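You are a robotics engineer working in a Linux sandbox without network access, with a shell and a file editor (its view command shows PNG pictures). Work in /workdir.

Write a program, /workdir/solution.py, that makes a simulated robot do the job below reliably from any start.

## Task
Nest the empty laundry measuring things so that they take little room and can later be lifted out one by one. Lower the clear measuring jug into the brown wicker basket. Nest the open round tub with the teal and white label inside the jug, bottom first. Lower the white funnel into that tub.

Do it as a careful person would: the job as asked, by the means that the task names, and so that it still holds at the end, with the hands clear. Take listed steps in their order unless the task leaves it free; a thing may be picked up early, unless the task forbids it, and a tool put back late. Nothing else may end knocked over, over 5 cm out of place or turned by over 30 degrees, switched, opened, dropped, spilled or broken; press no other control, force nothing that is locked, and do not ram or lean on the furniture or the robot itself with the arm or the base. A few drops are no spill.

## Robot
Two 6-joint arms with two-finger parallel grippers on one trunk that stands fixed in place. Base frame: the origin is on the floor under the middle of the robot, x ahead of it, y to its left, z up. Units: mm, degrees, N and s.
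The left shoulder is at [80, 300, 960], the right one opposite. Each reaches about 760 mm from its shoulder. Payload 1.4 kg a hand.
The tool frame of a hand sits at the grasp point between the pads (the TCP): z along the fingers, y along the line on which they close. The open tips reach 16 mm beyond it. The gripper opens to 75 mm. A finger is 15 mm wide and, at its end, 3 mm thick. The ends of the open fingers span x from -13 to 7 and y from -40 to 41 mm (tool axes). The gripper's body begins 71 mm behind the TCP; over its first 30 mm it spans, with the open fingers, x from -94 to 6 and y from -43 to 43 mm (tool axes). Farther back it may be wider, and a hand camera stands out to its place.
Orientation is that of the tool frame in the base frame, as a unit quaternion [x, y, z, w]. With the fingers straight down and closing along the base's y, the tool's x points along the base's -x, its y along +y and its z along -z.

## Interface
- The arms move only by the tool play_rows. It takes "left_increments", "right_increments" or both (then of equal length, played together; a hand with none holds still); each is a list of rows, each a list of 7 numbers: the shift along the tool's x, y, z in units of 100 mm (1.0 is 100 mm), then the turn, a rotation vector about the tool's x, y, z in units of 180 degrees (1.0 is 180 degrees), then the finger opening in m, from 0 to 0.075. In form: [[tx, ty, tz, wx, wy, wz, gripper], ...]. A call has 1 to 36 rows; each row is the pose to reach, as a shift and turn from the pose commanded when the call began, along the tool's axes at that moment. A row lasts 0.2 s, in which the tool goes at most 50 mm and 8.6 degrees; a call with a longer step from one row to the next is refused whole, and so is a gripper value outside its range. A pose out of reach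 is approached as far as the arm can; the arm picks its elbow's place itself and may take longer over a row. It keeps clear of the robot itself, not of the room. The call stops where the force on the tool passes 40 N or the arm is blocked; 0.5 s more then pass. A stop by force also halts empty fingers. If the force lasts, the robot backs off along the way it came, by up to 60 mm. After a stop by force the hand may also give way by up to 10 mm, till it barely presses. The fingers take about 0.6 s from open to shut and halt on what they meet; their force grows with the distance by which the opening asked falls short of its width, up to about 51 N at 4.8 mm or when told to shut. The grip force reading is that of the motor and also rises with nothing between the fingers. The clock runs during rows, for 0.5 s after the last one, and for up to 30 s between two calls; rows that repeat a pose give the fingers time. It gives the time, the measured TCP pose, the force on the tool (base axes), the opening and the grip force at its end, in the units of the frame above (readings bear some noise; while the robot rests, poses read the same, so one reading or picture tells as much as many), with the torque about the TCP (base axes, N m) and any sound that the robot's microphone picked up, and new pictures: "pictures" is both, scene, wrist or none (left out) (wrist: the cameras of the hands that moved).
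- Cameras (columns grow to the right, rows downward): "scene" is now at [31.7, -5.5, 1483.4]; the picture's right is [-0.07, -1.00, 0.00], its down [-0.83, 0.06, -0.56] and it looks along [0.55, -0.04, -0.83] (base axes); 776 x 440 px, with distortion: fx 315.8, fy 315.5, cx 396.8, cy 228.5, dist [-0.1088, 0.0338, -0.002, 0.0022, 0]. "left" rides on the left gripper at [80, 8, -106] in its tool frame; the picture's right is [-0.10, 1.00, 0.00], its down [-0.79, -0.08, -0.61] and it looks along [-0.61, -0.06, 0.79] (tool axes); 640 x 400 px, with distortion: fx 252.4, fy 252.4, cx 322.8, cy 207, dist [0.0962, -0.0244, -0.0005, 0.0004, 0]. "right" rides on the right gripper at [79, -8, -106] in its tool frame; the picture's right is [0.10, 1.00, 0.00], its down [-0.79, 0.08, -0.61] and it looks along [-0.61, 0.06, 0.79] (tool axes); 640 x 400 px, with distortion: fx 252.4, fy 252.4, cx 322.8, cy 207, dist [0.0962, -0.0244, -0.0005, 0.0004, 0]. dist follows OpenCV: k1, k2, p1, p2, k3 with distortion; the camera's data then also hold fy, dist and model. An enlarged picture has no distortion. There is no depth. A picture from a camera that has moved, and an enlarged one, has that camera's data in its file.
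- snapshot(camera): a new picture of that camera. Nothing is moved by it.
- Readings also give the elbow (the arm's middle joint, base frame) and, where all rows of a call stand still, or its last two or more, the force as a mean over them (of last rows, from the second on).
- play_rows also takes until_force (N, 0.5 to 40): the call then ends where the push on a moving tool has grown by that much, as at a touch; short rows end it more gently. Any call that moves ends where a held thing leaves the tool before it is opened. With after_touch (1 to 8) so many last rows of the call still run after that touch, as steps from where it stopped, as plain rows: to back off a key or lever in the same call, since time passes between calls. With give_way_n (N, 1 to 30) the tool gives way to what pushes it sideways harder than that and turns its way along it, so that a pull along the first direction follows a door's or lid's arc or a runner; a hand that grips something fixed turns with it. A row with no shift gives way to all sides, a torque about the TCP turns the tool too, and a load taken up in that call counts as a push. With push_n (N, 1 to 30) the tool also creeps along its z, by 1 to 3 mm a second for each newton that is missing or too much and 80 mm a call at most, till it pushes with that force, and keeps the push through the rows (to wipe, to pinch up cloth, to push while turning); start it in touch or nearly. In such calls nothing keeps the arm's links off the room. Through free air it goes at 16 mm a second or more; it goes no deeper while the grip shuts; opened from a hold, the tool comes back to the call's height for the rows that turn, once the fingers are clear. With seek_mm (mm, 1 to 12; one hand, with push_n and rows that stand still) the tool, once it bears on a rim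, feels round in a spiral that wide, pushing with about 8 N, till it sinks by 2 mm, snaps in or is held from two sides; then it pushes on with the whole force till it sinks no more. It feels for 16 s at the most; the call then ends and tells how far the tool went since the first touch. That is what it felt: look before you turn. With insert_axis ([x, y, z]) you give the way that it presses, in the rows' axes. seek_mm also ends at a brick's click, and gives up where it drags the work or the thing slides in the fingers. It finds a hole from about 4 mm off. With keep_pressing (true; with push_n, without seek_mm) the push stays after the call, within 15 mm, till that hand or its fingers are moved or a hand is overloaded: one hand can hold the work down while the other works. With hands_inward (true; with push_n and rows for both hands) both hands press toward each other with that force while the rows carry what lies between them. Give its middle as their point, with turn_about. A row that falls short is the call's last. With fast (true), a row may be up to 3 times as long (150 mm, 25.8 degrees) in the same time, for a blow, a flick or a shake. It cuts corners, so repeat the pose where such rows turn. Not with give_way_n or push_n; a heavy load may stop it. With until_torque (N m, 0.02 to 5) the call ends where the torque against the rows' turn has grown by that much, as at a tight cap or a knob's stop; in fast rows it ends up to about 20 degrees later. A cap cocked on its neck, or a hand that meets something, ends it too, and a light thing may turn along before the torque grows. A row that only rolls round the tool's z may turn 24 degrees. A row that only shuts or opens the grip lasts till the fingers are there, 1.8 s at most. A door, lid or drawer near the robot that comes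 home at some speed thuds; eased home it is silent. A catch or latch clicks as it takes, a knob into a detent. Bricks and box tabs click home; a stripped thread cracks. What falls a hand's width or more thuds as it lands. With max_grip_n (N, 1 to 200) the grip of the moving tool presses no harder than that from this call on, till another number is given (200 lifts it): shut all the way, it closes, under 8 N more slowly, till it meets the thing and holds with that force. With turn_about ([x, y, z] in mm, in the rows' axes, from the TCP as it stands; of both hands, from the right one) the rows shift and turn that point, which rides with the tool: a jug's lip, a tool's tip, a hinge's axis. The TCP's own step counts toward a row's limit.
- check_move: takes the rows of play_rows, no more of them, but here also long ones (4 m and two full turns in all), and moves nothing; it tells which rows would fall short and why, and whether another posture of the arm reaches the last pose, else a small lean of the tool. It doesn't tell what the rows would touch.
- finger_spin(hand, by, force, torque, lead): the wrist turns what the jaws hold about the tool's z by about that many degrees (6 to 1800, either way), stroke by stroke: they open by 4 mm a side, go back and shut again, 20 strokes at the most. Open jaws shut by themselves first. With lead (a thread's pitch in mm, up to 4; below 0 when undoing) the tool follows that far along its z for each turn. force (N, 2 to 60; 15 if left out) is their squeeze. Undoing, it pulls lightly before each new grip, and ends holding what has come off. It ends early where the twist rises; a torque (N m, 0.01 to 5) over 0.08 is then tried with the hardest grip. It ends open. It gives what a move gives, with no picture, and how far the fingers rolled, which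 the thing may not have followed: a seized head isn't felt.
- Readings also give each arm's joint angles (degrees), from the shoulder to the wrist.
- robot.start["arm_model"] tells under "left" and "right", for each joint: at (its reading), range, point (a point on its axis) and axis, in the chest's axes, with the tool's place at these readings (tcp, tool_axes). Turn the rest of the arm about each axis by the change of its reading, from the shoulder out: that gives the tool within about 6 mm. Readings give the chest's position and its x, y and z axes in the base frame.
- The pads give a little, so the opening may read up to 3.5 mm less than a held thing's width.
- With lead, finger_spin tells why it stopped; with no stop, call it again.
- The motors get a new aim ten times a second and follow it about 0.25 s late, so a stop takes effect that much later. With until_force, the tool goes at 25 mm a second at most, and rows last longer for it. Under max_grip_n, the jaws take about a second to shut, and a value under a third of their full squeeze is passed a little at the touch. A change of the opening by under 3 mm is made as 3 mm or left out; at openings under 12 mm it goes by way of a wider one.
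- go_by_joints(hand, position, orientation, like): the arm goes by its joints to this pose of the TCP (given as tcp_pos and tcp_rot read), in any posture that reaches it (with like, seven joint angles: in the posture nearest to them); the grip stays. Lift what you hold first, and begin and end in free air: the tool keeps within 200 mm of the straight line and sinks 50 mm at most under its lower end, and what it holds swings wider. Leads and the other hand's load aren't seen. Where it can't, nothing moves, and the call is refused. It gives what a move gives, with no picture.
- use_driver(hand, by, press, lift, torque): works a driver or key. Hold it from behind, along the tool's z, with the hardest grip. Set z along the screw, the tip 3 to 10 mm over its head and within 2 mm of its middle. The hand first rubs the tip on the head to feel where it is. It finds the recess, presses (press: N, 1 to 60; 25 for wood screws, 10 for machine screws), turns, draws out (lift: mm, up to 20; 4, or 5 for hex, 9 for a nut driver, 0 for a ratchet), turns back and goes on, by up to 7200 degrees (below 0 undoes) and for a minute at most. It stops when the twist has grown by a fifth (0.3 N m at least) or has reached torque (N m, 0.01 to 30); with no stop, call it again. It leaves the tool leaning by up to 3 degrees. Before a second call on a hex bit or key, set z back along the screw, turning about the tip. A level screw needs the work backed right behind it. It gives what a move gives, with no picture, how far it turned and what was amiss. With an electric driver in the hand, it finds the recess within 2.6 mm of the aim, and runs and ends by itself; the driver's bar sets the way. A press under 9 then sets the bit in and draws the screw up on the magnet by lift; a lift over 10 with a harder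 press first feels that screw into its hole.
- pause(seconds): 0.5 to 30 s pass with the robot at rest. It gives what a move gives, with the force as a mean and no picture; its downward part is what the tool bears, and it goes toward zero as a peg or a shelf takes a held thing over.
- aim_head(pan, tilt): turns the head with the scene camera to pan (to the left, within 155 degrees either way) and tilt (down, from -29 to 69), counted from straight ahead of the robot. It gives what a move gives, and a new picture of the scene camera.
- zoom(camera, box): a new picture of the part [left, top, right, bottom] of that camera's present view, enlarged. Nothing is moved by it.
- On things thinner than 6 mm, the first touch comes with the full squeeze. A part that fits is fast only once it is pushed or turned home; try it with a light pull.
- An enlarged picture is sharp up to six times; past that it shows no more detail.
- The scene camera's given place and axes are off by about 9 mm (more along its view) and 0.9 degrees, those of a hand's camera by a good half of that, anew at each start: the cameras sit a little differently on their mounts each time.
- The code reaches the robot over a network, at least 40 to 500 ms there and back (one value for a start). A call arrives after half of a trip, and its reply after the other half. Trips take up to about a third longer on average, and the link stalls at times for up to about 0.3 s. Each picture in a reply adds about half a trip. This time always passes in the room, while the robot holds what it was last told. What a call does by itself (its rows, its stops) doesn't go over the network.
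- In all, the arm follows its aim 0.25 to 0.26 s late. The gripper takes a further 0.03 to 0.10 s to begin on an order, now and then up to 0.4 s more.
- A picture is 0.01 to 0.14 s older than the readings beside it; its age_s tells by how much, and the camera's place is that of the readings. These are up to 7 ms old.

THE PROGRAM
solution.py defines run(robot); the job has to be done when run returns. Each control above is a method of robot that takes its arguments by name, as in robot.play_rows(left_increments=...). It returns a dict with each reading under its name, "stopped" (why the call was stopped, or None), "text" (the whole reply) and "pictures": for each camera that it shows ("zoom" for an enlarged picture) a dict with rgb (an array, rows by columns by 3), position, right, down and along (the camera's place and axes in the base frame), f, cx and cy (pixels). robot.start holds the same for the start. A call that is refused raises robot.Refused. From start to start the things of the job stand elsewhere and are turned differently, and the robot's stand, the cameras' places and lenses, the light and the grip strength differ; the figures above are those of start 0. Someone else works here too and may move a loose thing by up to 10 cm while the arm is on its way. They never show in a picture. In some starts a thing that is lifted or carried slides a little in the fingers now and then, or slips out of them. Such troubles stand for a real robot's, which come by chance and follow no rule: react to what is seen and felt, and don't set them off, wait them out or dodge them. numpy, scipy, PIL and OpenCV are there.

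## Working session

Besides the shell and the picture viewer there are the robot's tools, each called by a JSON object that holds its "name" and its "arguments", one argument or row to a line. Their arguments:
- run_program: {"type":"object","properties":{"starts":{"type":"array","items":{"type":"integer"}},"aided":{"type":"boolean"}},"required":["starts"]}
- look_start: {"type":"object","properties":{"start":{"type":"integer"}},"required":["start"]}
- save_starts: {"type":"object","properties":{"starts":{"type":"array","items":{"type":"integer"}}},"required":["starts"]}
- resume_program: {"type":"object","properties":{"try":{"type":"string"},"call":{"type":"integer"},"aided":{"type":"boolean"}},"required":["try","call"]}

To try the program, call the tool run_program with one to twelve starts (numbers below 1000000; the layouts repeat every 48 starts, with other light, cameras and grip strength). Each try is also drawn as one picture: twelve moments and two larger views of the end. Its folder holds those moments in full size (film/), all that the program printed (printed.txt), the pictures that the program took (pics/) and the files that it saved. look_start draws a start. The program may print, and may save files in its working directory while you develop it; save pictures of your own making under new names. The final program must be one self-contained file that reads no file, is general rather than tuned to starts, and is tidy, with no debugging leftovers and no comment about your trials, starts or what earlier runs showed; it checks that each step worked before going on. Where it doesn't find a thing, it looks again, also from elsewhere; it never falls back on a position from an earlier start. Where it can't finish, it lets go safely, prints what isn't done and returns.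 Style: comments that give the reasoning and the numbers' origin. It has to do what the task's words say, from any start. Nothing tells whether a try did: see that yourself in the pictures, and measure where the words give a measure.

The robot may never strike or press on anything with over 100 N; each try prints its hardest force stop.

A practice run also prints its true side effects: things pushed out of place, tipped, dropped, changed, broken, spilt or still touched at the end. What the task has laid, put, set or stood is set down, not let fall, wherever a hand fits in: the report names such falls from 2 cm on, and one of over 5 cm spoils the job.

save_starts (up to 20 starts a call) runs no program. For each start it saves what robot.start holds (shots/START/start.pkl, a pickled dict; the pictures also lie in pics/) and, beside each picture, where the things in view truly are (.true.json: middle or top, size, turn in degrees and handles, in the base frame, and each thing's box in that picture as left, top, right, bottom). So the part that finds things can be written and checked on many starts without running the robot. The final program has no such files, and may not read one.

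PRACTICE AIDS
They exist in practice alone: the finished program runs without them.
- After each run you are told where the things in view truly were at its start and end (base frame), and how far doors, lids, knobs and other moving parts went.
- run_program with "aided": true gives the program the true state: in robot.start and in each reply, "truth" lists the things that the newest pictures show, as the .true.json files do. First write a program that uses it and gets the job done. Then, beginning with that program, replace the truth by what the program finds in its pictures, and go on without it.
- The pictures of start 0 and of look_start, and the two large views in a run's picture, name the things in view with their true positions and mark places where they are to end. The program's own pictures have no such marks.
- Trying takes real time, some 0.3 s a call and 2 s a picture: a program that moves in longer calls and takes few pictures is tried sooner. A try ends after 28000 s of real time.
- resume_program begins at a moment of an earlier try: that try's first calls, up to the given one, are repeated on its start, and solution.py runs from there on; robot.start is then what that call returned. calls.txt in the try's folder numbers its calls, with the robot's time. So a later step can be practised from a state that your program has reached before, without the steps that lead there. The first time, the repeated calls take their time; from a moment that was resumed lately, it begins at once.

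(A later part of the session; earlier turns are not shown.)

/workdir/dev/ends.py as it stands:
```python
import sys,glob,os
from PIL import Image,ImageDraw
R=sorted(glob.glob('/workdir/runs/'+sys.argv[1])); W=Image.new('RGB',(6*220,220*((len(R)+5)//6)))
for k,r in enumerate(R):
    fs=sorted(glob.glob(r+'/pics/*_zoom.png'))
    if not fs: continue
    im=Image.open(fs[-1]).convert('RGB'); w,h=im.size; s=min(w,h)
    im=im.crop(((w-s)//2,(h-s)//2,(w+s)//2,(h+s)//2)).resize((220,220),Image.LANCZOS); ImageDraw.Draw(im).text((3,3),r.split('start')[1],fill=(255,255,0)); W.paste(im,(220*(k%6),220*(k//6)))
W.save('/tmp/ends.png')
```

View /tmp/v.png

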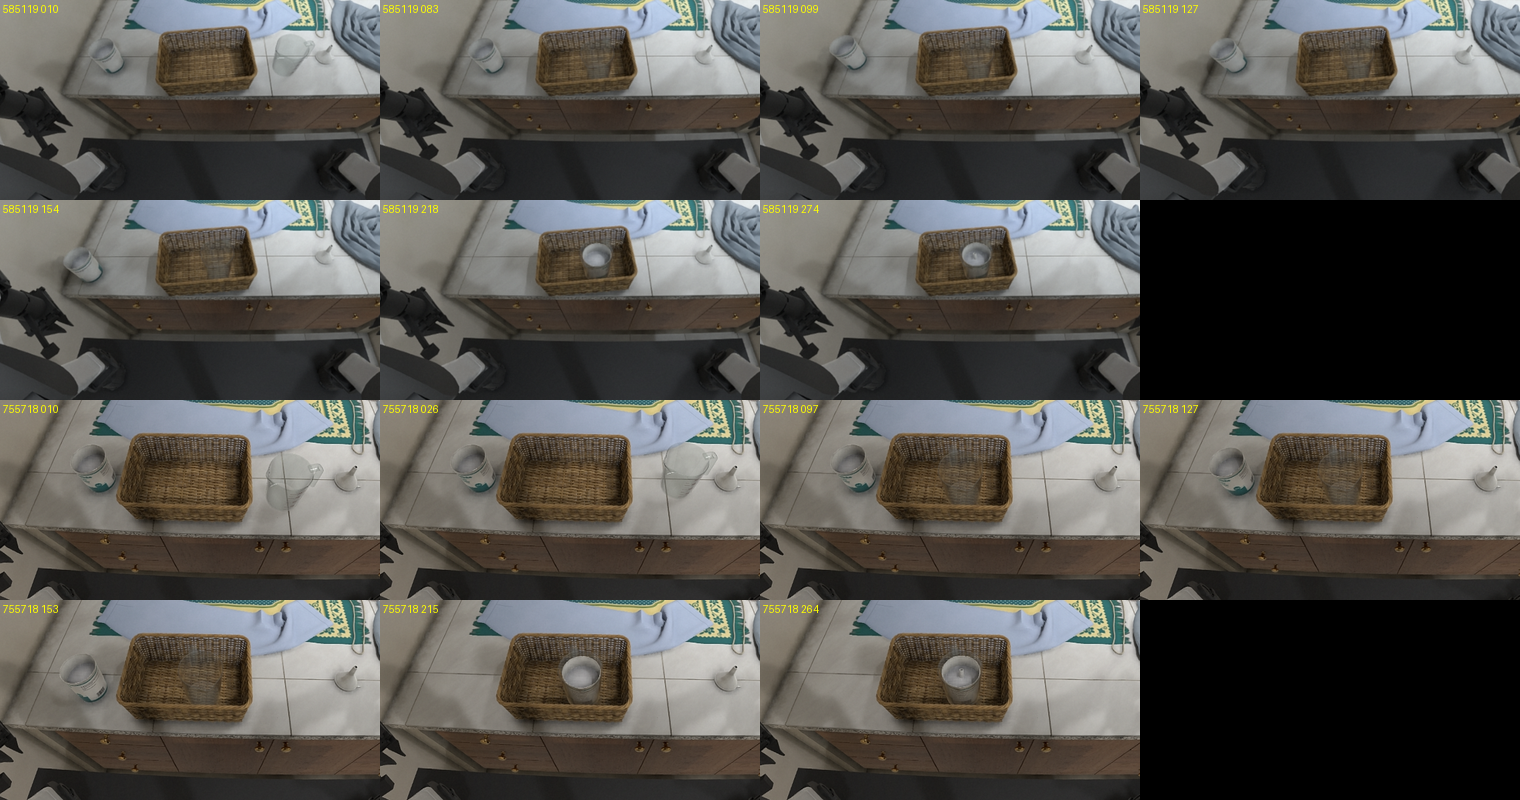

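{"name": "run_program", "arguments": {
  "starts": [806148,916419,382865,430318,790487,403811,877171,735433,416602,874745,576758,882170]
}}

```text
start 806148: the program ran to its end; ended at 287 s after 188 calls; force stops 0; side effects: none; picture: runs/061_start806148/film.png
truly, at the start (base frame, mm): measuring jug middle [462.0, -370.0, 822.0], turned -20.0 degrees; wicker basket middle [450.0, 50.0, 815.0], turned -90.0 degrees; empty stain powder tub middle [451.0, 426.0, 813.0], turned -56.0 degrees; funnel middle [456.0, -529.0, 792.0], turned -28.0 degrees; top left built-in cupboard drawer middle [509.0, 363.0, 556.0], slid to 0.0 (shut 0.0, open 353.0); grey trousers middle [544.0, -893.0, 764.0], its own corners (two of the hem, then the upper outer ends) [[322.0, -1160.0, 752.0], [518.0, -1322.0, 756.0], [754.0, -952.0, 756.0], [882.0, -676.0, 757.0]], the middle of its top edge [834.0, -845.0, 752.0], 54% lying open
truly, at the end (base frame, mm): measuring jug middle [448.0, 46.0, 830.0], turned 28.0 degrees; wicker basket middle [450.0, 50.0, 815.0], turned -90.0 degrees; empty stain powder tub middle [435.0, 39.0, 825.0], turned -120.0 degrees; funnel middle [447.0, 44.0, 821.0], turned 25.0 degrees
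truly, parts that move: top left built-in cupboard drawer slides from 0 (shut) to 353 (open) mm: 0 at the start, 0 to 0 on the way, 0 at the end; work light rocker turns from -7 (shut) to 7 (open) degrees: 7 at the start, 7 to 7 on the way, 7 at the end; top right built-in cupboard drawer slides from 0 (shut) to 353 (open) mm: 0 at the start, 0 to 0 on the way, 0 at the end
Looking again: the jug is no longer where it was seen.

start 916419: the program ran to its end; ended at 239 s after 175 calls; force stops 0; side effects: none; picture: runs/061_start916419/film.png
truly, at the start (base frame, mm): measuring jug middle [597.0, -131.0, 822.0], turned 92.0 degrees; wicker basket middle [550.0, 200.0, 815.0], turned -90.0 degrees; empty stain powder tub middle [454.0, 466.0, 813.0], turned -92.0 degrees; funnel middle [488.0, -382.0, 792.0], turned 29.0 degrees
truly, at the end (base frame, mm): measuring jug middle [520.0, 153.0, 830.0], turned 14.0 degrees; wicker basket middle [550.0, 200.0, 815.0], turned -90.0 degrees; empty stain powder tub middle [507.0, 151.0, 825.0], turned 173.0 degrees; funnel middle [519.0, 157.0, 821.0], turned 1.0 degrees
truly, parts that move: work light rocker turns from -7 (shut) to 7 (open) degrees: 7 at the start, 7 to 7 on the way, 7 at the end; top left built-in cupboard drawer slides from 0 (shut) to 353 (open) mm: 0 at the start, 0 to 0 on the way, 0 at the end; top right built-in cupboard drawer slides from 0 (shut) to 353 (open) mm: 0 at the start, 0 to 0 on the way, 0 at the end

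start 382865: the program ran to its end; ended at 267 s after 203 calls; force stops 0; side effects: none; picture: runs/061_start382865/film.png
truly, at the start (base frame, mm): measuring jug middle [566.0, -317.0, 822.0], turned 156.0 degrees; wicker basket middle [534.0, -1.0, 815.0], turned -97.0 degrees; empty stain powder tub middle [609.0, 363.0, 813.0], turned 118.0 degrees; funnel middle [444.0, -540.0, 792.0], turned 2.0 degrees; top left built-in cupboard drawer middle [609.0, 313.0, 556.0], slid to 0.0 (shut 0.0, open 353.0)
truly, at the end (base frame, mm): measuring jug middle [513.0, -19.0, 830.0], turned -132.0 degrees; wicker basket middle [534.0, -1.0, 815.0], turned -97.0 degrees; empty stain powder tub middle [524.0, -7.0, 825.0], turned 97.0 degrees; funnel middle [531.0, 2.0, 820.0], turned 52.0 degrees
truly, parts that move: top left built-in cupboard drawer slides from 0 (shut) to 353 (open) mm: 0 at the start, 0 to 0 on the way, 0 at the end; work light rocker turns from -7 (shut) to 7 (open) degrees: 7 at the start, 7 to 7 on the way, 7 at the end; lower floor light rocker turns from -7 (shut) to 7 (open) degrees: 7 at the start, 7 to 7 on the way, 7 at the end; right built-in cupboard door turns from 0 (shut) to 108 (open) degrees: 0 at the start, 0 to 0 on the way, 0 at the end
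Looking again: the tub has slipped out of the fingers.

start 430318: the program ran to its end; ended at 283 s after 185 calls; force stops 0; side effects: none; picture: runs/061_start430318/film.png
truly, at the start (base frame, mm): measuring jug middle [467.0, -264.0, 822.0], turned 74.0 degrees; wicker basket middle [418.0, 118.0, 815.0], turned 86.0 degrees; empty stain powder tub middle [375.0, 449.0, 813.0], turned 59.0 degrees; funnel middle [510.0, -466.0, 792.0], turned 135.0 degrees; top left built-in cupboard drawer middle [509.0, 363.0, 556.0], slid to 0.0 (shut 0.0, open 353.0)
truly, at the end (base frame, mm): measuring jug middle [406.0, 90.0, 830.0], turned 69.0 degrees; wicker basket middle [418.0, 118.0, 815.0], turned 86.0 degrees; empty stain powder tub middle [402.0, 78.0, 825.0], turned 5.0 degrees; funnel middle [398.0, 66.0, 820.0], turned -105.0 degrees
truly, parts that move: top left built-in cupboard drawer slides from 0 (shut) to 353 (open) mm: 0 at the start, 0 to 0 on the way, 0 at the end; work light rocker turns from -7 (shut) to 7 (open) degrees: 7 at the start, 7 to 7 on the way, 7 at the end; top right built-in cupboard drawer slides from 0 (shut) to 353 (open) mm: 0 at the start, 0 to 0 on the way, 0 at the end

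start 790487: the program ran to its end; ended at 297 s after 185 calls; force stops 0; side effects: none; picture: runs/061_start790487/film.png
truly, at the start (base frame, mm): measuring jug middle [484.0, -279.0, 822.0], turned 28.0 degrees; wicker basket middle [500.0, 50.0, 815.0], turned -90.0 degrees; empty stain powder tub middle [506.0, 316.0, 813.0], turned 54.0 degrees; funnel middle [576.0, -480.0, 792.0], turned 95.0 degrees; top left built-in cupboard drawer middle [559.0, 363.0, 556.0], slid to 0.0 (shut 0.0, open 353.0)
truly, at the end (base frame, mm): measuring jug middle [484.0, 24.0, 830.0], turned 43.0 degrees; wicker basket middle [500.0, 50.0, 815.0], turned -90.0 degrees; empty stain powder tub middle [473.0, 14.0, 825.0], turned 21.0 degrees; funnel middle [476.0, 26.0, 821.0], turned 94.0 degrees
truly, parts that move: top left built-in cupboard drawer slides from 0 (shut) to 353 (open) mm: 0 at the start, 0 to 0 on the way, 0 at the end; work light rocker turns from -7 (shut) to 7 (open) degrees: 7 at the start, 7 to 7 on the way, 7 at the end; top right built-in cupboard drawer slides from 0 (shut) to 353 (open) mm: 0 at the start, 0 to 0 on the way, 0 at the end

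start 403811: the program ran to its end; ended at 247 s after 177 calls; force stops 0; side effects: none; picture: runs/061_start403811/film.png
truly, at the start (base frame, mm): measuring jug middle [480.0, -210.0, 822.0], turned 131.0 degrees; wicker basket middle [450.0, 100.0, 815.0], turned -90.0 degrees; empty stain powder tub middle [475.0, 527.0, 813.0], turned 32.0 degrees; funnel middle [439.0, -490.0, 792.0], turned 94.0 degrees; top left built-in cupboard drawer middle [509.0, 413.0, 556.0], slid to 0.0 (shut 0.0, open 353.0)
truly, at the end (base frame, mm): measuring jug middle [443.0, 46.0, 830.0], turned -142.0 degrees; wicker basket middle [450.0, 100.0, 815.0], turned -90.0 degrees; empty stain powder tub middle [454.0, 55.0, 825.0], turned -31.0 degrees; funnel middle [450.0, 43.0, 821.0], turned -108.0 degrees
truly, parts that move: top left built-in cupboard drawer slides from 0 (shut) to 353 (open) mm: 0 at the start, 0 to 0 on the way, 0 at the end; work light rocker turns from -7 (shut) to 7 (open) degrees: 7 at the start, 7 to 7 on the way, 7 at the end; top right built-in cupboard drawer slides from 0 (shut) to 353 (open) mm: 0 at the start, 0 to 0 on the way, 0 at the end

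start 877171: the program ran to its end; ended at 244 s after 179 calls; force stops 0; side effects: none; picture: runs/061_start877171/film.png
truly, at the start (base frame, mm): measuring jug middle [535.0, -208.0, 822.0], turned 24.0 degrees; wicker basket middle [550.0, 100.0, 815.0], turned -90.0 degrees; empty stain powder tub middle [496.0, 377.0, 813.0], turned 134.0 degrees; funnel middle [621.0, -405.0, 792.0], turned -115.0 degrees; top left built-in cupboard drawer middle [609.0, 413.0, 556.0], slid to 0.0 (shut 0.0, open 353.0)
truly, at the end (base frame, mm): measuring jug middle [552.0, 57.0, 830.0], turned 44.0 degrees; wicker basket middle [550.0, 100.0, 815.0], turned -90.0 degrees; empty stain powder tub middle [543.0, 47.0, 825.0], turned 107.0 degrees; funnel middle [555.0, 47.0, 820.0], turned -25.0 degrees
truly, parts that move: top left built-in cupboard drawer slides from 0 (shut) to 353 (open) mm: 0 at the start, 0 to 0 on the way, 0 at the end; work light rocker turns from -7 (shut) to 7 (open) degrees: 7 at the start, 7 to 7 on the way, 7 at the end

start 735433: the program ran to its end; ended at 304 s after 192 calls; force stops 0; side effects: none; picture: runs/061_start735433/film.png
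truly, at the start (base frame, mm): measuring jug middle [359.0, -227.0, 822.0], turned -88.0 degrees; wicker basket middle [433.0, 123.0, 815.0], turned 96.0 degrees; empty stain powder tub middle [522.0, 404.0, 813.0], turned -1.0 degrees; funnel middle [503.0, -483.0, 792.0], turned 104.0 degrees; top left built-in cupboard drawer middle [509.0, 413.0, 556.0], slid to 0.0 (shut 0.0, open 353.0)
truly, at the end (base frame, mm): measuring jug middle [424.0, 84.0, 830.0], turned -114.0 degrees; wicker basket middle [433.0, 123.0, 815.0], turned 96.0 degrees; empty stain powder tub middle [430.0, 98.0, 825.0], turned -46.0 degrees; funnel middle [428.0, 86.0, 821.0], turned -108.0 degrees
truly, parts that move: top left built-in cupboard drawer slides from 0 (shut) to 353 (open) mm: 0 at the start, 0 to 0 on the way, 0 at the end; work light rocker turns from -7 (shut) to 7 (open) degrees: 7 at the start, 7 to 7 on the way, 7 at the end; top right built-in cupboard drawer slides from 0 (shut) to 353 (open) mm: 0 at the start, 0 to 0 on the way, 0 at the end
Looking again: the jug is no longer where it was seen.

start 416602: the program ran to its end; ended at 236 s after 175 calls; force stops 0; side effects: none; picture: runs/061_start416602/film.png
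truly, at the start (base frame, mm): measuring jug middle [508.0, -282.0, 822.0], turned 165.0 degrees; wicker basket middle [500.0, 50.0, 815.0], turned -90.0 degrees; empty stain powder tub middle [476.0, 365.0, 813.0], turned -118.0 degrees; funnel middle [551.0, -526.0, 792.0], turned 143.0 degrees; top left built-in cupboard drawer middle [559.0, 363.0, 556.0], slid to 0.0 (shut 0.0, open 353.0)
truly, at the end (base frame, mm): measuring jug middle [463.0, 24.0, 830.0], turned -143.0 degrees; wicker basket middle [500.0, 50.0, 815.0], turned -90.0 degrees; empty stain powder tub middle [474.0, 34.0, 825.0], turned -176.0 degrees; funnel middle [469.0, 22.0, 821.0], turned -114.0 degrees
truly, parts that move: top left built-in cupboard drawer slides from 0 (shut) to 353 (open) mm: 0 at the start, 0 to 0 on the way, 0 at the end; work light rocker turns from -7 (shut) to 7 (open) degrees: 7 at the start, 7 to 7 on the way, 7 at the end; top right built-in cupboard drawer slides from 0 (shut) to 353 (open) mm: 0 at the start, 0 to 0 on the way, 0 at the end

start 874745: the program ran to its end; ended at 294 s after 194 calls; force stops 0; side effects: none; picture: runs/061_start874745/film.png
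truly, at the start (base frame, mm): measuring jug middle [473.0, -277.0, 822.0], turned -73.0 degrees; wicker basket middle [470.0, 61.0, 815.0], turned -86.0 degrees; empty stain powder tub middle [460.0, 350.0, 813.0], turned 46.0 degrees; funnel middle [557.0, -470.0, 792.0], turned -161.0 degrees; top left built-in cupboard drawer middle [559.0, 363.0, 556.0], slid to 0.0 (shut 0.0, open 353.0)
truly, at the end (base frame, mm): measuring jug middle [473.0, 6.0, 830.0], turned -31.0 degrees; wicker basket middle [470.0, 61.0, 815.0], turned -86.0 degrees; empty stain powder tub middle [462.0, 14.0, 825.0], turned 12.0 degrees; funnel middle [457.0, 3.0, 821.0], turned -106.0 degrees
truly, parts that move: top left built-in cupboard drawer slides from 0 (shut) to 353 (open) mm: 0 at the start, 0 to 0 on the way, 0 at the end; work light rocker turns from -7 (shut) to 7 (open) degrees: 7 at the start, 7 to 7 on the way, 7 at the end; top right built-in cupboard drawer slides from 0 (shut) to 353 (open) mm: 0 at the start, 0 to 0 on the way, 0 at the end
Looking again: the jug is no longer where it was seen.

start 576758: the program ran to its end; ended at 317 s after 187 calls; force stops 0; side effects: none; picture: runs/061_start576758/film.png
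truly, at the start (base frame, mm): measuring jug middle [558.0, -329.0, 822.0], turned -165.0 degrees; wicker basket middle [550.0, 50.0, 815.0], turned -90.0 degrees; empty stain powder tub middle [581.0, 443.0, 813.0], turned 10.0 degrees; funnel middle [542.0, -540.0, 792.0], turned -5.0 degrees; top left built-in cupboard drawer middle [609.0, 363.0, 556.0], slid to 0.0 (shut 0.0, open 353.0)
truly, at the end (base frame, mm): measuring jug middle [534.0, 3.0, 830.0], turned -121.0 degrees; wicker basket middle [550.0, 50.0, 815.0], turned -90.0 degrees; empty stain powder tub middle [543.0, 15.0, 825.0], turned -9.0 degrees; funnel middle [555.0, 16.0, 821.0], turned 10.0 degrees
truly, parts that move: top left built-in cupboard drawer slides from 0 (shut) to 353 (open) mm: 0 at the start, 0 to 0 on the way, 0 at the end; work light rocker turns from -7 (shut) to 7 (open) degrees: 7 at the start, 7 to 7 on the way, 7 at the end; lower floor light rocker turns from -7 (shut) to 7 (open) degrees: 7 at the start, 7 to 7 on the way, 7 at the end; top right built-in cupboard drawer slides from 0 (shut) to 353 (open) mm: 0 at the start, 0 to 0 on the way, 0 at the end

start 882170: the program ran to its end; ended at 269 s after 182 calls; force stops 0; side effects: none; picture: runs/061_start882170/film.png
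truly, at the start (base frame, mm): measuring jug middle [529.0, -228.0, 822.0], turned -84.0 degrees; wicker basket middle [535.0, 93.0, 815.0], turned -85.0 degrees; empty stain powder tub middle [621.0, 362.0, 813.0], turned -97.0 degrees; funnel middle [594.0, -417.0, 792.0], turned 49.0 degrees
truly, at the end (base frame, mm): measuring jug middle [553.0, 34.0, 830.0], turned -32.0 degrees; wicker basket middle [535.0, 93.0, 815.0], turned -85.0 degrees; empty stain powder tub middle [542.0, 41.0, 825.0], turned -152.0 degrees; funnel middle [553.0, 44.0, 821.0], turned 10.0 degrees
truly, parts that move: work light rocker turns from -7 (shut) to 7 (open) degrees: 7 at the start, 7 to 7 on the way, 7 at the end; top left built-in cupboard drawer slides from 0 (shut) to 353 (open) mm: 0 at the start, 0 to 0 on the way, 0 at the end; top right built-in cupboard drawer slides from 0 (shut) to 353 (open) mm: 0 at the start, 0 to 0 on the way, 0 at the end
```

{"name": "run_program", "arguments": {
  "starts": [122577,631296,89371,541364,613208,670705,234511,70124,957029,762926]
}}

```text
start 122577: the program ran to its end; ended at 238 s after 181 calls; force stops 0; side effects: none; picture: runs/062_start122577/film.png
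truly, at the start (base frame, mm): measuring jug middle [513.0, -236.0, 822.0], turned 14.0 degrees; wicker basket middle [550.0, 100.0, 815.0], turned -90.0 degrees; empty stain powder tub middle [497.0, 448.0, 813.0], turned -124.0 degrees; funnel middle [581.0, -438.0, 792.0], turned 62.0 degrees; top left built-in cupboard drawer middle [609.0, 413.0, 556.0], slid to 0.0 (shut 0.0, open 353.0)
truly, at the end (base frame, mm): measuring jug middle [533.0, 56.0, 830.0], turned 46.0 degrees; wicker basket middle [550.0, 100.0, 815.0], turned -90.0 degrees; empty stain powder tub middle [522.0, 45.0, 825.0], turned -161.0 degrees; funnel middle [534.0, 50.0, 821.0], turned 43.0 degrees
truly, parts that move: top left built-in cupboard drawer slides from 0 (shut) to 353 (open) mm: 0 at the start, 0 to 0 on the way, 0 at the end; work light rocker turns from -7 (shut) to 7 (open) degrees: 7 at the start, 7 to 7 on the way, 7 at the end; top right built-in cupboard drawer slides from 0 (shut) to 353 (open) mm: 0 at the start, 0 to 0 on the way, 0 at the end

start 631296: the program ran to its end; ended at 256 s after 177 calls; force stops 0; side effects: none; picture: runs/062_start631296/film.png
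truly, at the start (base frame, mm): measuring jug middle [464.0, -292.0, 822.0], turned 149.0 degrees; wicker basket middle [467.0, 22.0, 815.0], turned 96.0 degrees; empty stain powder tub middle [513.0, 313.0, 813.0], turned -12.0 degrees; funnel middle [579.0, -550.0, 792.0], turned 86.0 degrees; top left built-in cupboard drawer middle [559.0, 313.0, 556.0], slid to 0.0 (shut 0.0, open 353.0)
truly, at the end (base frame, mm): measuring jug middle [466.0, -2.0, 830.0], turned -130.0 degrees; wicker basket middle [467.0, 22.0, 815.0], turned 96.0 degrees; empty stain powder tub middle [473.0, 10.0, 825.0], turned -41.0 degrees; funnel middle [470.0, 21.0, 821.0], turned 118.0 degrees
truly, parts that move: top left built-in cupboard drawer slides from 0 (shut) to 353 (open) mm: 0 at the start, 0 to 0 on the way, 0 at the end; work light rocker turns from -7 (shut) to 7 (open) degrees: 7 at the start, 7 to 7 on the way, 7 at the end; lower floor light rocker turns from -7 (shut) to 7 (open) degrees: 7 at the start, 7 to 7 on the way, 7 at the end; top right built-in cupboard drawer slides from 0 (shut) to 353 (open) mm: 0 at the start, 0 to 0 on the way, 0 at the end

start 89371: the program ran to its end; ended at 263 s after 177 calls; force stops 0; side effects: none; picture: runs/062_start89371/film.png
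truly, at the start (base frame, mm): measuring jug middle [478.0, -260.0, 822.0], turned 176.0 degrees; wicker basket middle [500.0, 100.0, 815.0], turned -90.0 degrees; empty stain powder tub middle [474.0, 483.0, 813.0], turned 24.0 degrees; funnel middle [554.0, -447.0, 792.0], turned -144.0 degrees; top left built-in cupboard drawer middle [559.0, 413.0, 556.0], slid to 0.0 (shut 0.0, open 353.0)
truly, at the end (base frame, mm): measuring jug middle [482.0, 55.0, 830.0], turned -120.0 degrees; wicker basket middle [500.0, 100.0, 815.0], turned -90.0 degrees; empty stain powder tub middle [489.0, 69.0, 825.0], turned -21.0 degrees; funnel middle [501.0, 65.0, 821.0], turned -43.0 degrees
truly, parts that move: top left built-in cupboard drawer slides from 0 (shut) to 353 (open) mm: 0 at the start, 0 to 0 on the way, 0 at the end; work light rocker turns from -7 (shut) to 7 (open) degrees: 7 at the start, 7 to 7 on the way, 7 at the end; top right built-in cupboard drawer slides from 0 (shut) to 353 (open) mm: 0 at the start, 0 to 0 on the way, 0 at the end

start 541364: the program ran to its end; ended at 276 s after 196 calls; force stops 0; side effects: none; picture: runs/062_start541364/film.png
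truly, at the start (base frame, mm): measuring jug middle [495.0, -275.0, 822.0], turned -16.0 degrees; wicker basket middle [550.0, 0.0, 815.0], turned -90.0 degrees; empty stain powder tub middle [524.0, 316.0, 813.0], turned -148.0 degrees; funnel middle [509.0, -462.0, 792.0], turned 140.0 degrees; top left built-in cupboard drawer middle [609.0, 313.0, 556.0], slid to 0.0 (shut 0.0, open 353.0)
truly, at the end (base frame, mm): measuring jug middle [549.0, 15.0, 830.0], turned 34.0 degrees; wicker basket middle [550.0, 0.0, 815.0], turned -90.0 degrees; empty stain powder tub middle [536.0, 6.0, 825.0], turned -171.0 degrees; funnel middle [530.0, -6.0, 821.0], turned -117.0 degrees
truly, parts that move: top left built-in cupboard drawer slides from 0 (shut) to 353 (open) mm: 0 at the start, 0 to 0 on the way, 0 at the end; work light rocker turns from -7 (shut) to 7 (open) degrees: 7 at the start, 7 to 7 on the way, 7 at the end; lower floor light rocker turns from -7 (shut) to 7 (open) degrees: 7 at the start, 7 to 7 on the way, 7 at the end
Looking again: the jug is no longer where it was seen.

start 613208: the program ran to its end; ended at 306 s after 180 calls; force stops 0; side effects: none; picture: runs/062_start613208/film.png
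truly, at the start (base frame, mm): measuring jug middle [504.0, -291.0, 822.0], turned 104.0 degrees; wicker basket middle [500.0, 0.0, 815.0], turned -90.0 degrees; empty stain powder tub middle [532.0, 356.0, 813.0], turned -62.0 degrees; funnel middle [507.0, -570.0, 792.0], turned -1.0 degrees; top left built-in cupboard drawer middle [559.0, 313.0, 556.0], slid to 0.0 (shut 0.0, open 353.0)
truly, at the end (base frame, mm): measuring jug middle [476.0, -7.0, 830.0], turned -144.0 degrees; wicker basket middle [500.0, 0.0, 815.0], turned -90.0 degrees; empty stain powder tub middle [489.0, 3.0, 825.0], turned -100.0 degrees; funnel middle [499.0, 11.0, 821.0], turned 44.0 degrees
truly, parts that move: top left built-in cupboard drawer slides from 0 (shut) to 353 (open) mm: 0 at the start, 0 to 0 on the way, 0 at the end; work light rocker turns from -7 (shut) to 7 (open) degrees: 7 at the start, 7 to 7 on the way, 7 at the end; lower floor light rocker turns from -7 (shut) to 7 (open) degrees: 7 at the start, 7 to 7 on the way, 7 at the end; top right built-in cupboard drawer slides from 0 (shut) to 353 (open) mm: 0 at the start, 0 to 0 on the way, 0 at the end

start 670705: the program ran to its end; ended at 490 s after 350 calls; force stops 0; side effects: none; picture: runs/062_start670705/film.png
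truly, at the start (base frame, mm): measuring jug middle [496.0, -315.0, 822.0], turned -84.0 degrees; wicker basket middle [500.0, 50.0, 815.0], turned -90.0 degrees; empty stain powder tub middle [572.0, 372.0, 813.0], turned 179.0 degrees; funnel middle [518.0, -516.0, 792.0], turned 79.0 degrees; top left built-in cupboard drawer middle [559.0, 363.0, 556.0], slid to 0.0 (shut 0.0, open 353.0)
truly, at the end (base frame, mm): measuring jug middle [482.0, 14.0, 830.0], turned -41.0 degrees; wicker basket middle [500.0, 50.0, 815.0], turned -90.0 degrees; empty stain powder tub middle [472.0, 23.0, 825.0], turned 126.0 degrees; funnel middle [465.0, 32.0, 820.0], turned 126.0 degrees
truly, parts that move: top left built-in cupboard drawer slides from 0 (shut) to 353 (open) mm: 0 at the start, 0 to 0 on the way, 0 at the end; work light rocker turns from -7 (shut) to 7 (open) degrees: 7 at the start, 7 to 7 on the way, 7 at the end; top right built-in cupboard drawer slides from 0 (shut) to 353 (open) mm: 0 at the start, 0 to 0 on the way, 0 at the end
Looking again: the funnel does not get down to its place.

start 234511: the program ran to its end; ended at 231 s after 177 calls; force stops 0; side effects: none; picture: runs/062_start234511/film.png
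truly, at the start (base frame, mm): measuring jug middle [542.0, -191.0, 822.0], turned -87.0 degrees; wicker basket middle [500.0, 100.0, 815.0], turned -90.0 degrees; empty stain powder tub middle [539.0, 369.0, 813.0], turned 168.0 degrees; funnel middle [528.0, -369.0, 792.0], turned -20.0 degrees; top left built-in cupboard drawer middle [559.0, 413.0, 556.0], slid to 0.0 (shut 0.0, open 353.0)
truly, at the end (base frame, mm): measuring jug middle [481.0, 54.0, 830.0], turned -124.0 degrees; wicker basket middle [500.0, 100.0, 815.0], turned -90.0 degrees; empty stain powder tub middle [490.0, 66.0, 825.0], turned 139.0 degrees; funnel middle [503.0, 69.0, 821.0], turned 10.0 degrees
truly, parts that move: top left built-in cupboard drawer slides from 0 (shut) to 353 (open) mm: 0 at the start, 0 to 0 on the way, 0 at the end; work light rocker turns from -7 (shut) to 7 (open) degrees: 7 at the start, 7 to 7 on the way, 7 at the end

start 70124: the program ran to its end; ended at 253 s after 185 calls; force stops 0; side effects: none; picture: runs/062_start70124/film.png
truly, at the start (base frame, mm): measuring jug middle [533.0, -334.0, 822.0], turned 88.0 degrees; wicker basket middle [509.0, 4.0, 815.0], turned -91.0 degrees; empty stain powder tub middle [529.0, 381.0, 813.0], turned -166.0 degrees; funnel middle [473.0, -514.0, 792.0], turned -62.0 degrees; top left built-in cupboard drawer middle [609.0, 363.0, 556.0], slid to 0.0 (shut 0.0, open 353.0)
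truly, at the end (base frame, mm): measuring jug middle [532.0, -21.0, 830.0], turned 122.0 degrees; wicker basket middle [509.0, 4.0, 815.0], turned -91.0 degrees; empty stain powder tub middle [541.0, -35.0, 825.0], turned 167.0 degrees; funnel middle [554.0, -34.0, 821.0], turned -10.0 degrees
truly, parts that move: top left built-in cupboard drawer slides from 0 (shut) to 353 (open) mm: 0 at the start, 0 to 0 on the way, 0 at the end; work light rocker turns from -7 (shut) to 7 (open) degrees: 7 at the start, 7 to 7 on the way, 7 at the end; lower floor light rocker turns from -7 (shut) to 7 (open) degrees: 7 at the start, 7 to 7 on the way, 7 at the end; top right built-in cupboard drawer slides from 0 (shut) to 353 (open) mm: 0 at the start, 0 to 0 on the way, 0 at the end

start 957029: the program ran to its end; ended at 303 s after 227 calls; force stops 0; side effects: none; picture: runs/062_start957029/film.png
truly, at the start (base frame, mm): measuring jug middle [453.0, -284.0, 822.0], turned -90.0 degrees; wicker basket middle [500.0, 0.0, 815.0], turned -90.0 degrees; empty stain powder tub middle [526.0, 416.0, 813.0], turned -85.0 degrees; funnel middle [430.0, -568.0, 792.0], turned -150.0 degrees; top left built-in cupboard drawer middle [559.0, 313.0, 556.0], slid to 0.0 (shut 0.0, open 353.0)
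truly, at the end (base frame, mm): measuring jug middle [511.0, -1.0, 830.0], turned -52.0 degrees; wicker basket middle [500.0, 0.0, 815.0], turned -90.0 degrees; empty stain powder tub middle [502.0, 11.0, 825.0], turned -128.0 degrees; funnel middle [515.0, 16.0, 821.0], turned -9.0 degrees
truly, parts that move: top left built-in cupboard drawer slides from 0 (shut) to 353 (open) mm: 0 at the start, 0 to 0 on the way, 0 at the end; work light rocker turns from -7 (shut) to 7 (open) degrees: 7 at the start, 7 to 7 on the way, 7 at the end; top right built-in cupboard drawer slides from 0 (shut) to 353 (open) mm: 0 at the start, 0 to 0 on the way, 0 at the end
Looking again: the jug is no longer where it was seen.
Looking again: the tub has slipped out of the fingers.

start 762926: the program ran to its end; ended at 237 s after 172 calls; force stops 0; side effects: none; picture: runs/062_start762926/film.png
truly, at the start (base frame, mm): measuring jug middle [467.0, -316.0, 822.0], turned -84.0 degrees; wicker basket middle [450.0, 50.0, 815.0], turned -90.0 degrees; empty stain powder tub middle [479.0, 320.0, 813.0], turned 126.0 degrees; funnel middle [404.0, -477.0, 792.0], turned -73.0 degrees; top left built-in cupboard drawer middle [509.0, 363.0, 556.0], slid to 0.0 (shut 0.0, open 353.0); grey trousers middle [544.0, -893.0, 764.0], its own corners (two of the hem, then the upper outer ends) [[322.0, -1160.0, 752.0], [518.0, -1322.0, 756.0], [754.0, -952.0, 756.0], [882.0, -676.0, 757.0]], the middle of its top edge [834.0, -845.0, 752.0], 54% lying open
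truly, at the end (base frame, mm): measuring jug middle [445.0, 50.0, 830.0], turned 24.0 degrees; wicker basket middle [450.0, 50.0, 815.0], turned -90.0 degrees; empty stain powder tub middle [432.0, 43.0, 825.0], turned 78.0 degrees; funnel middle [443.0, 51.0, 821.0], turned 15.0 degrees
truly, parts that move: top left built-in cupboard drawer slides from 0 (shut) to 353 (open) mm: 0 at the start, 0 to 0 on the way, 0 at the end; work light rocker turns from -7 (shut) to 7 (open) degrees: 7 at the start, 7 to 7 on the way, 7 at the end
```

```bash
cd /workdir/dev; cmp ../solution.py final_059.py && echo same; python3 -m py_compile ../solution.py && echo ok; wc -l ../solution.py; grep -nE "open\(|pickle|truth|imwrite|\.save\(|imread" ../solution.py; python3 ends.py '062_*'; ls ../runs | tail -15
```

```text
same
ok
1333 ../solution.py
061_start806148
061_start874745
061_start877171
061_start882170
061_start916419
062_start122577
062_start234511
062_start541364
062_start613208
062_start631296
062_start670705
062_start70124
062_start762926
062_start89371
062_start957029
```

View /tmp/ends.png

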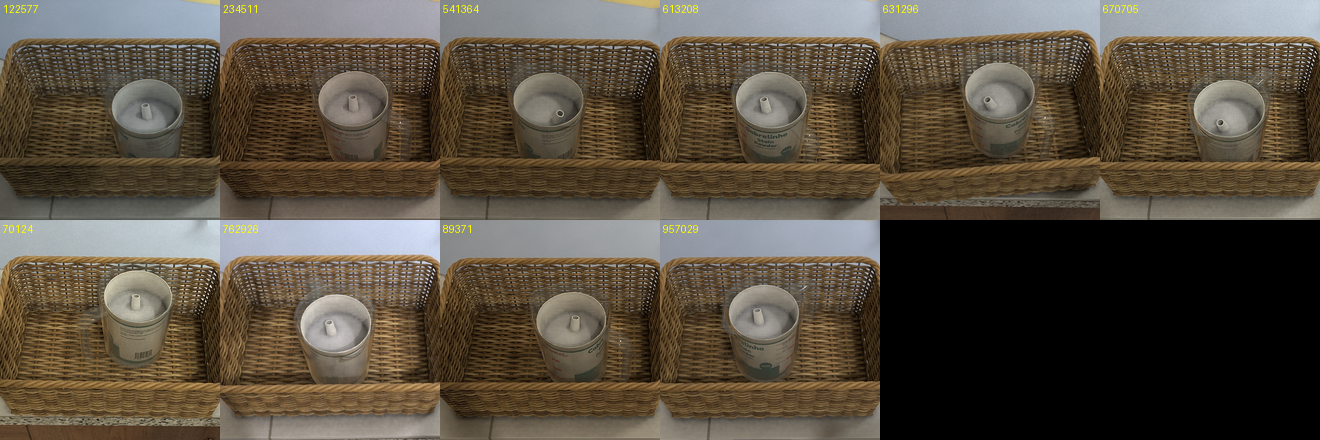

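```bash
cd /workdir/runs; ls -d 059_* 060_* 061_* 062_* | wc -l; cat 062_start670705/printed.txt; ls 062_start670705
```

```text
46
Looking again: the funnel does not get down to its place.
calls.txt
film
film.png
pics
printed.txt
solution.py
```

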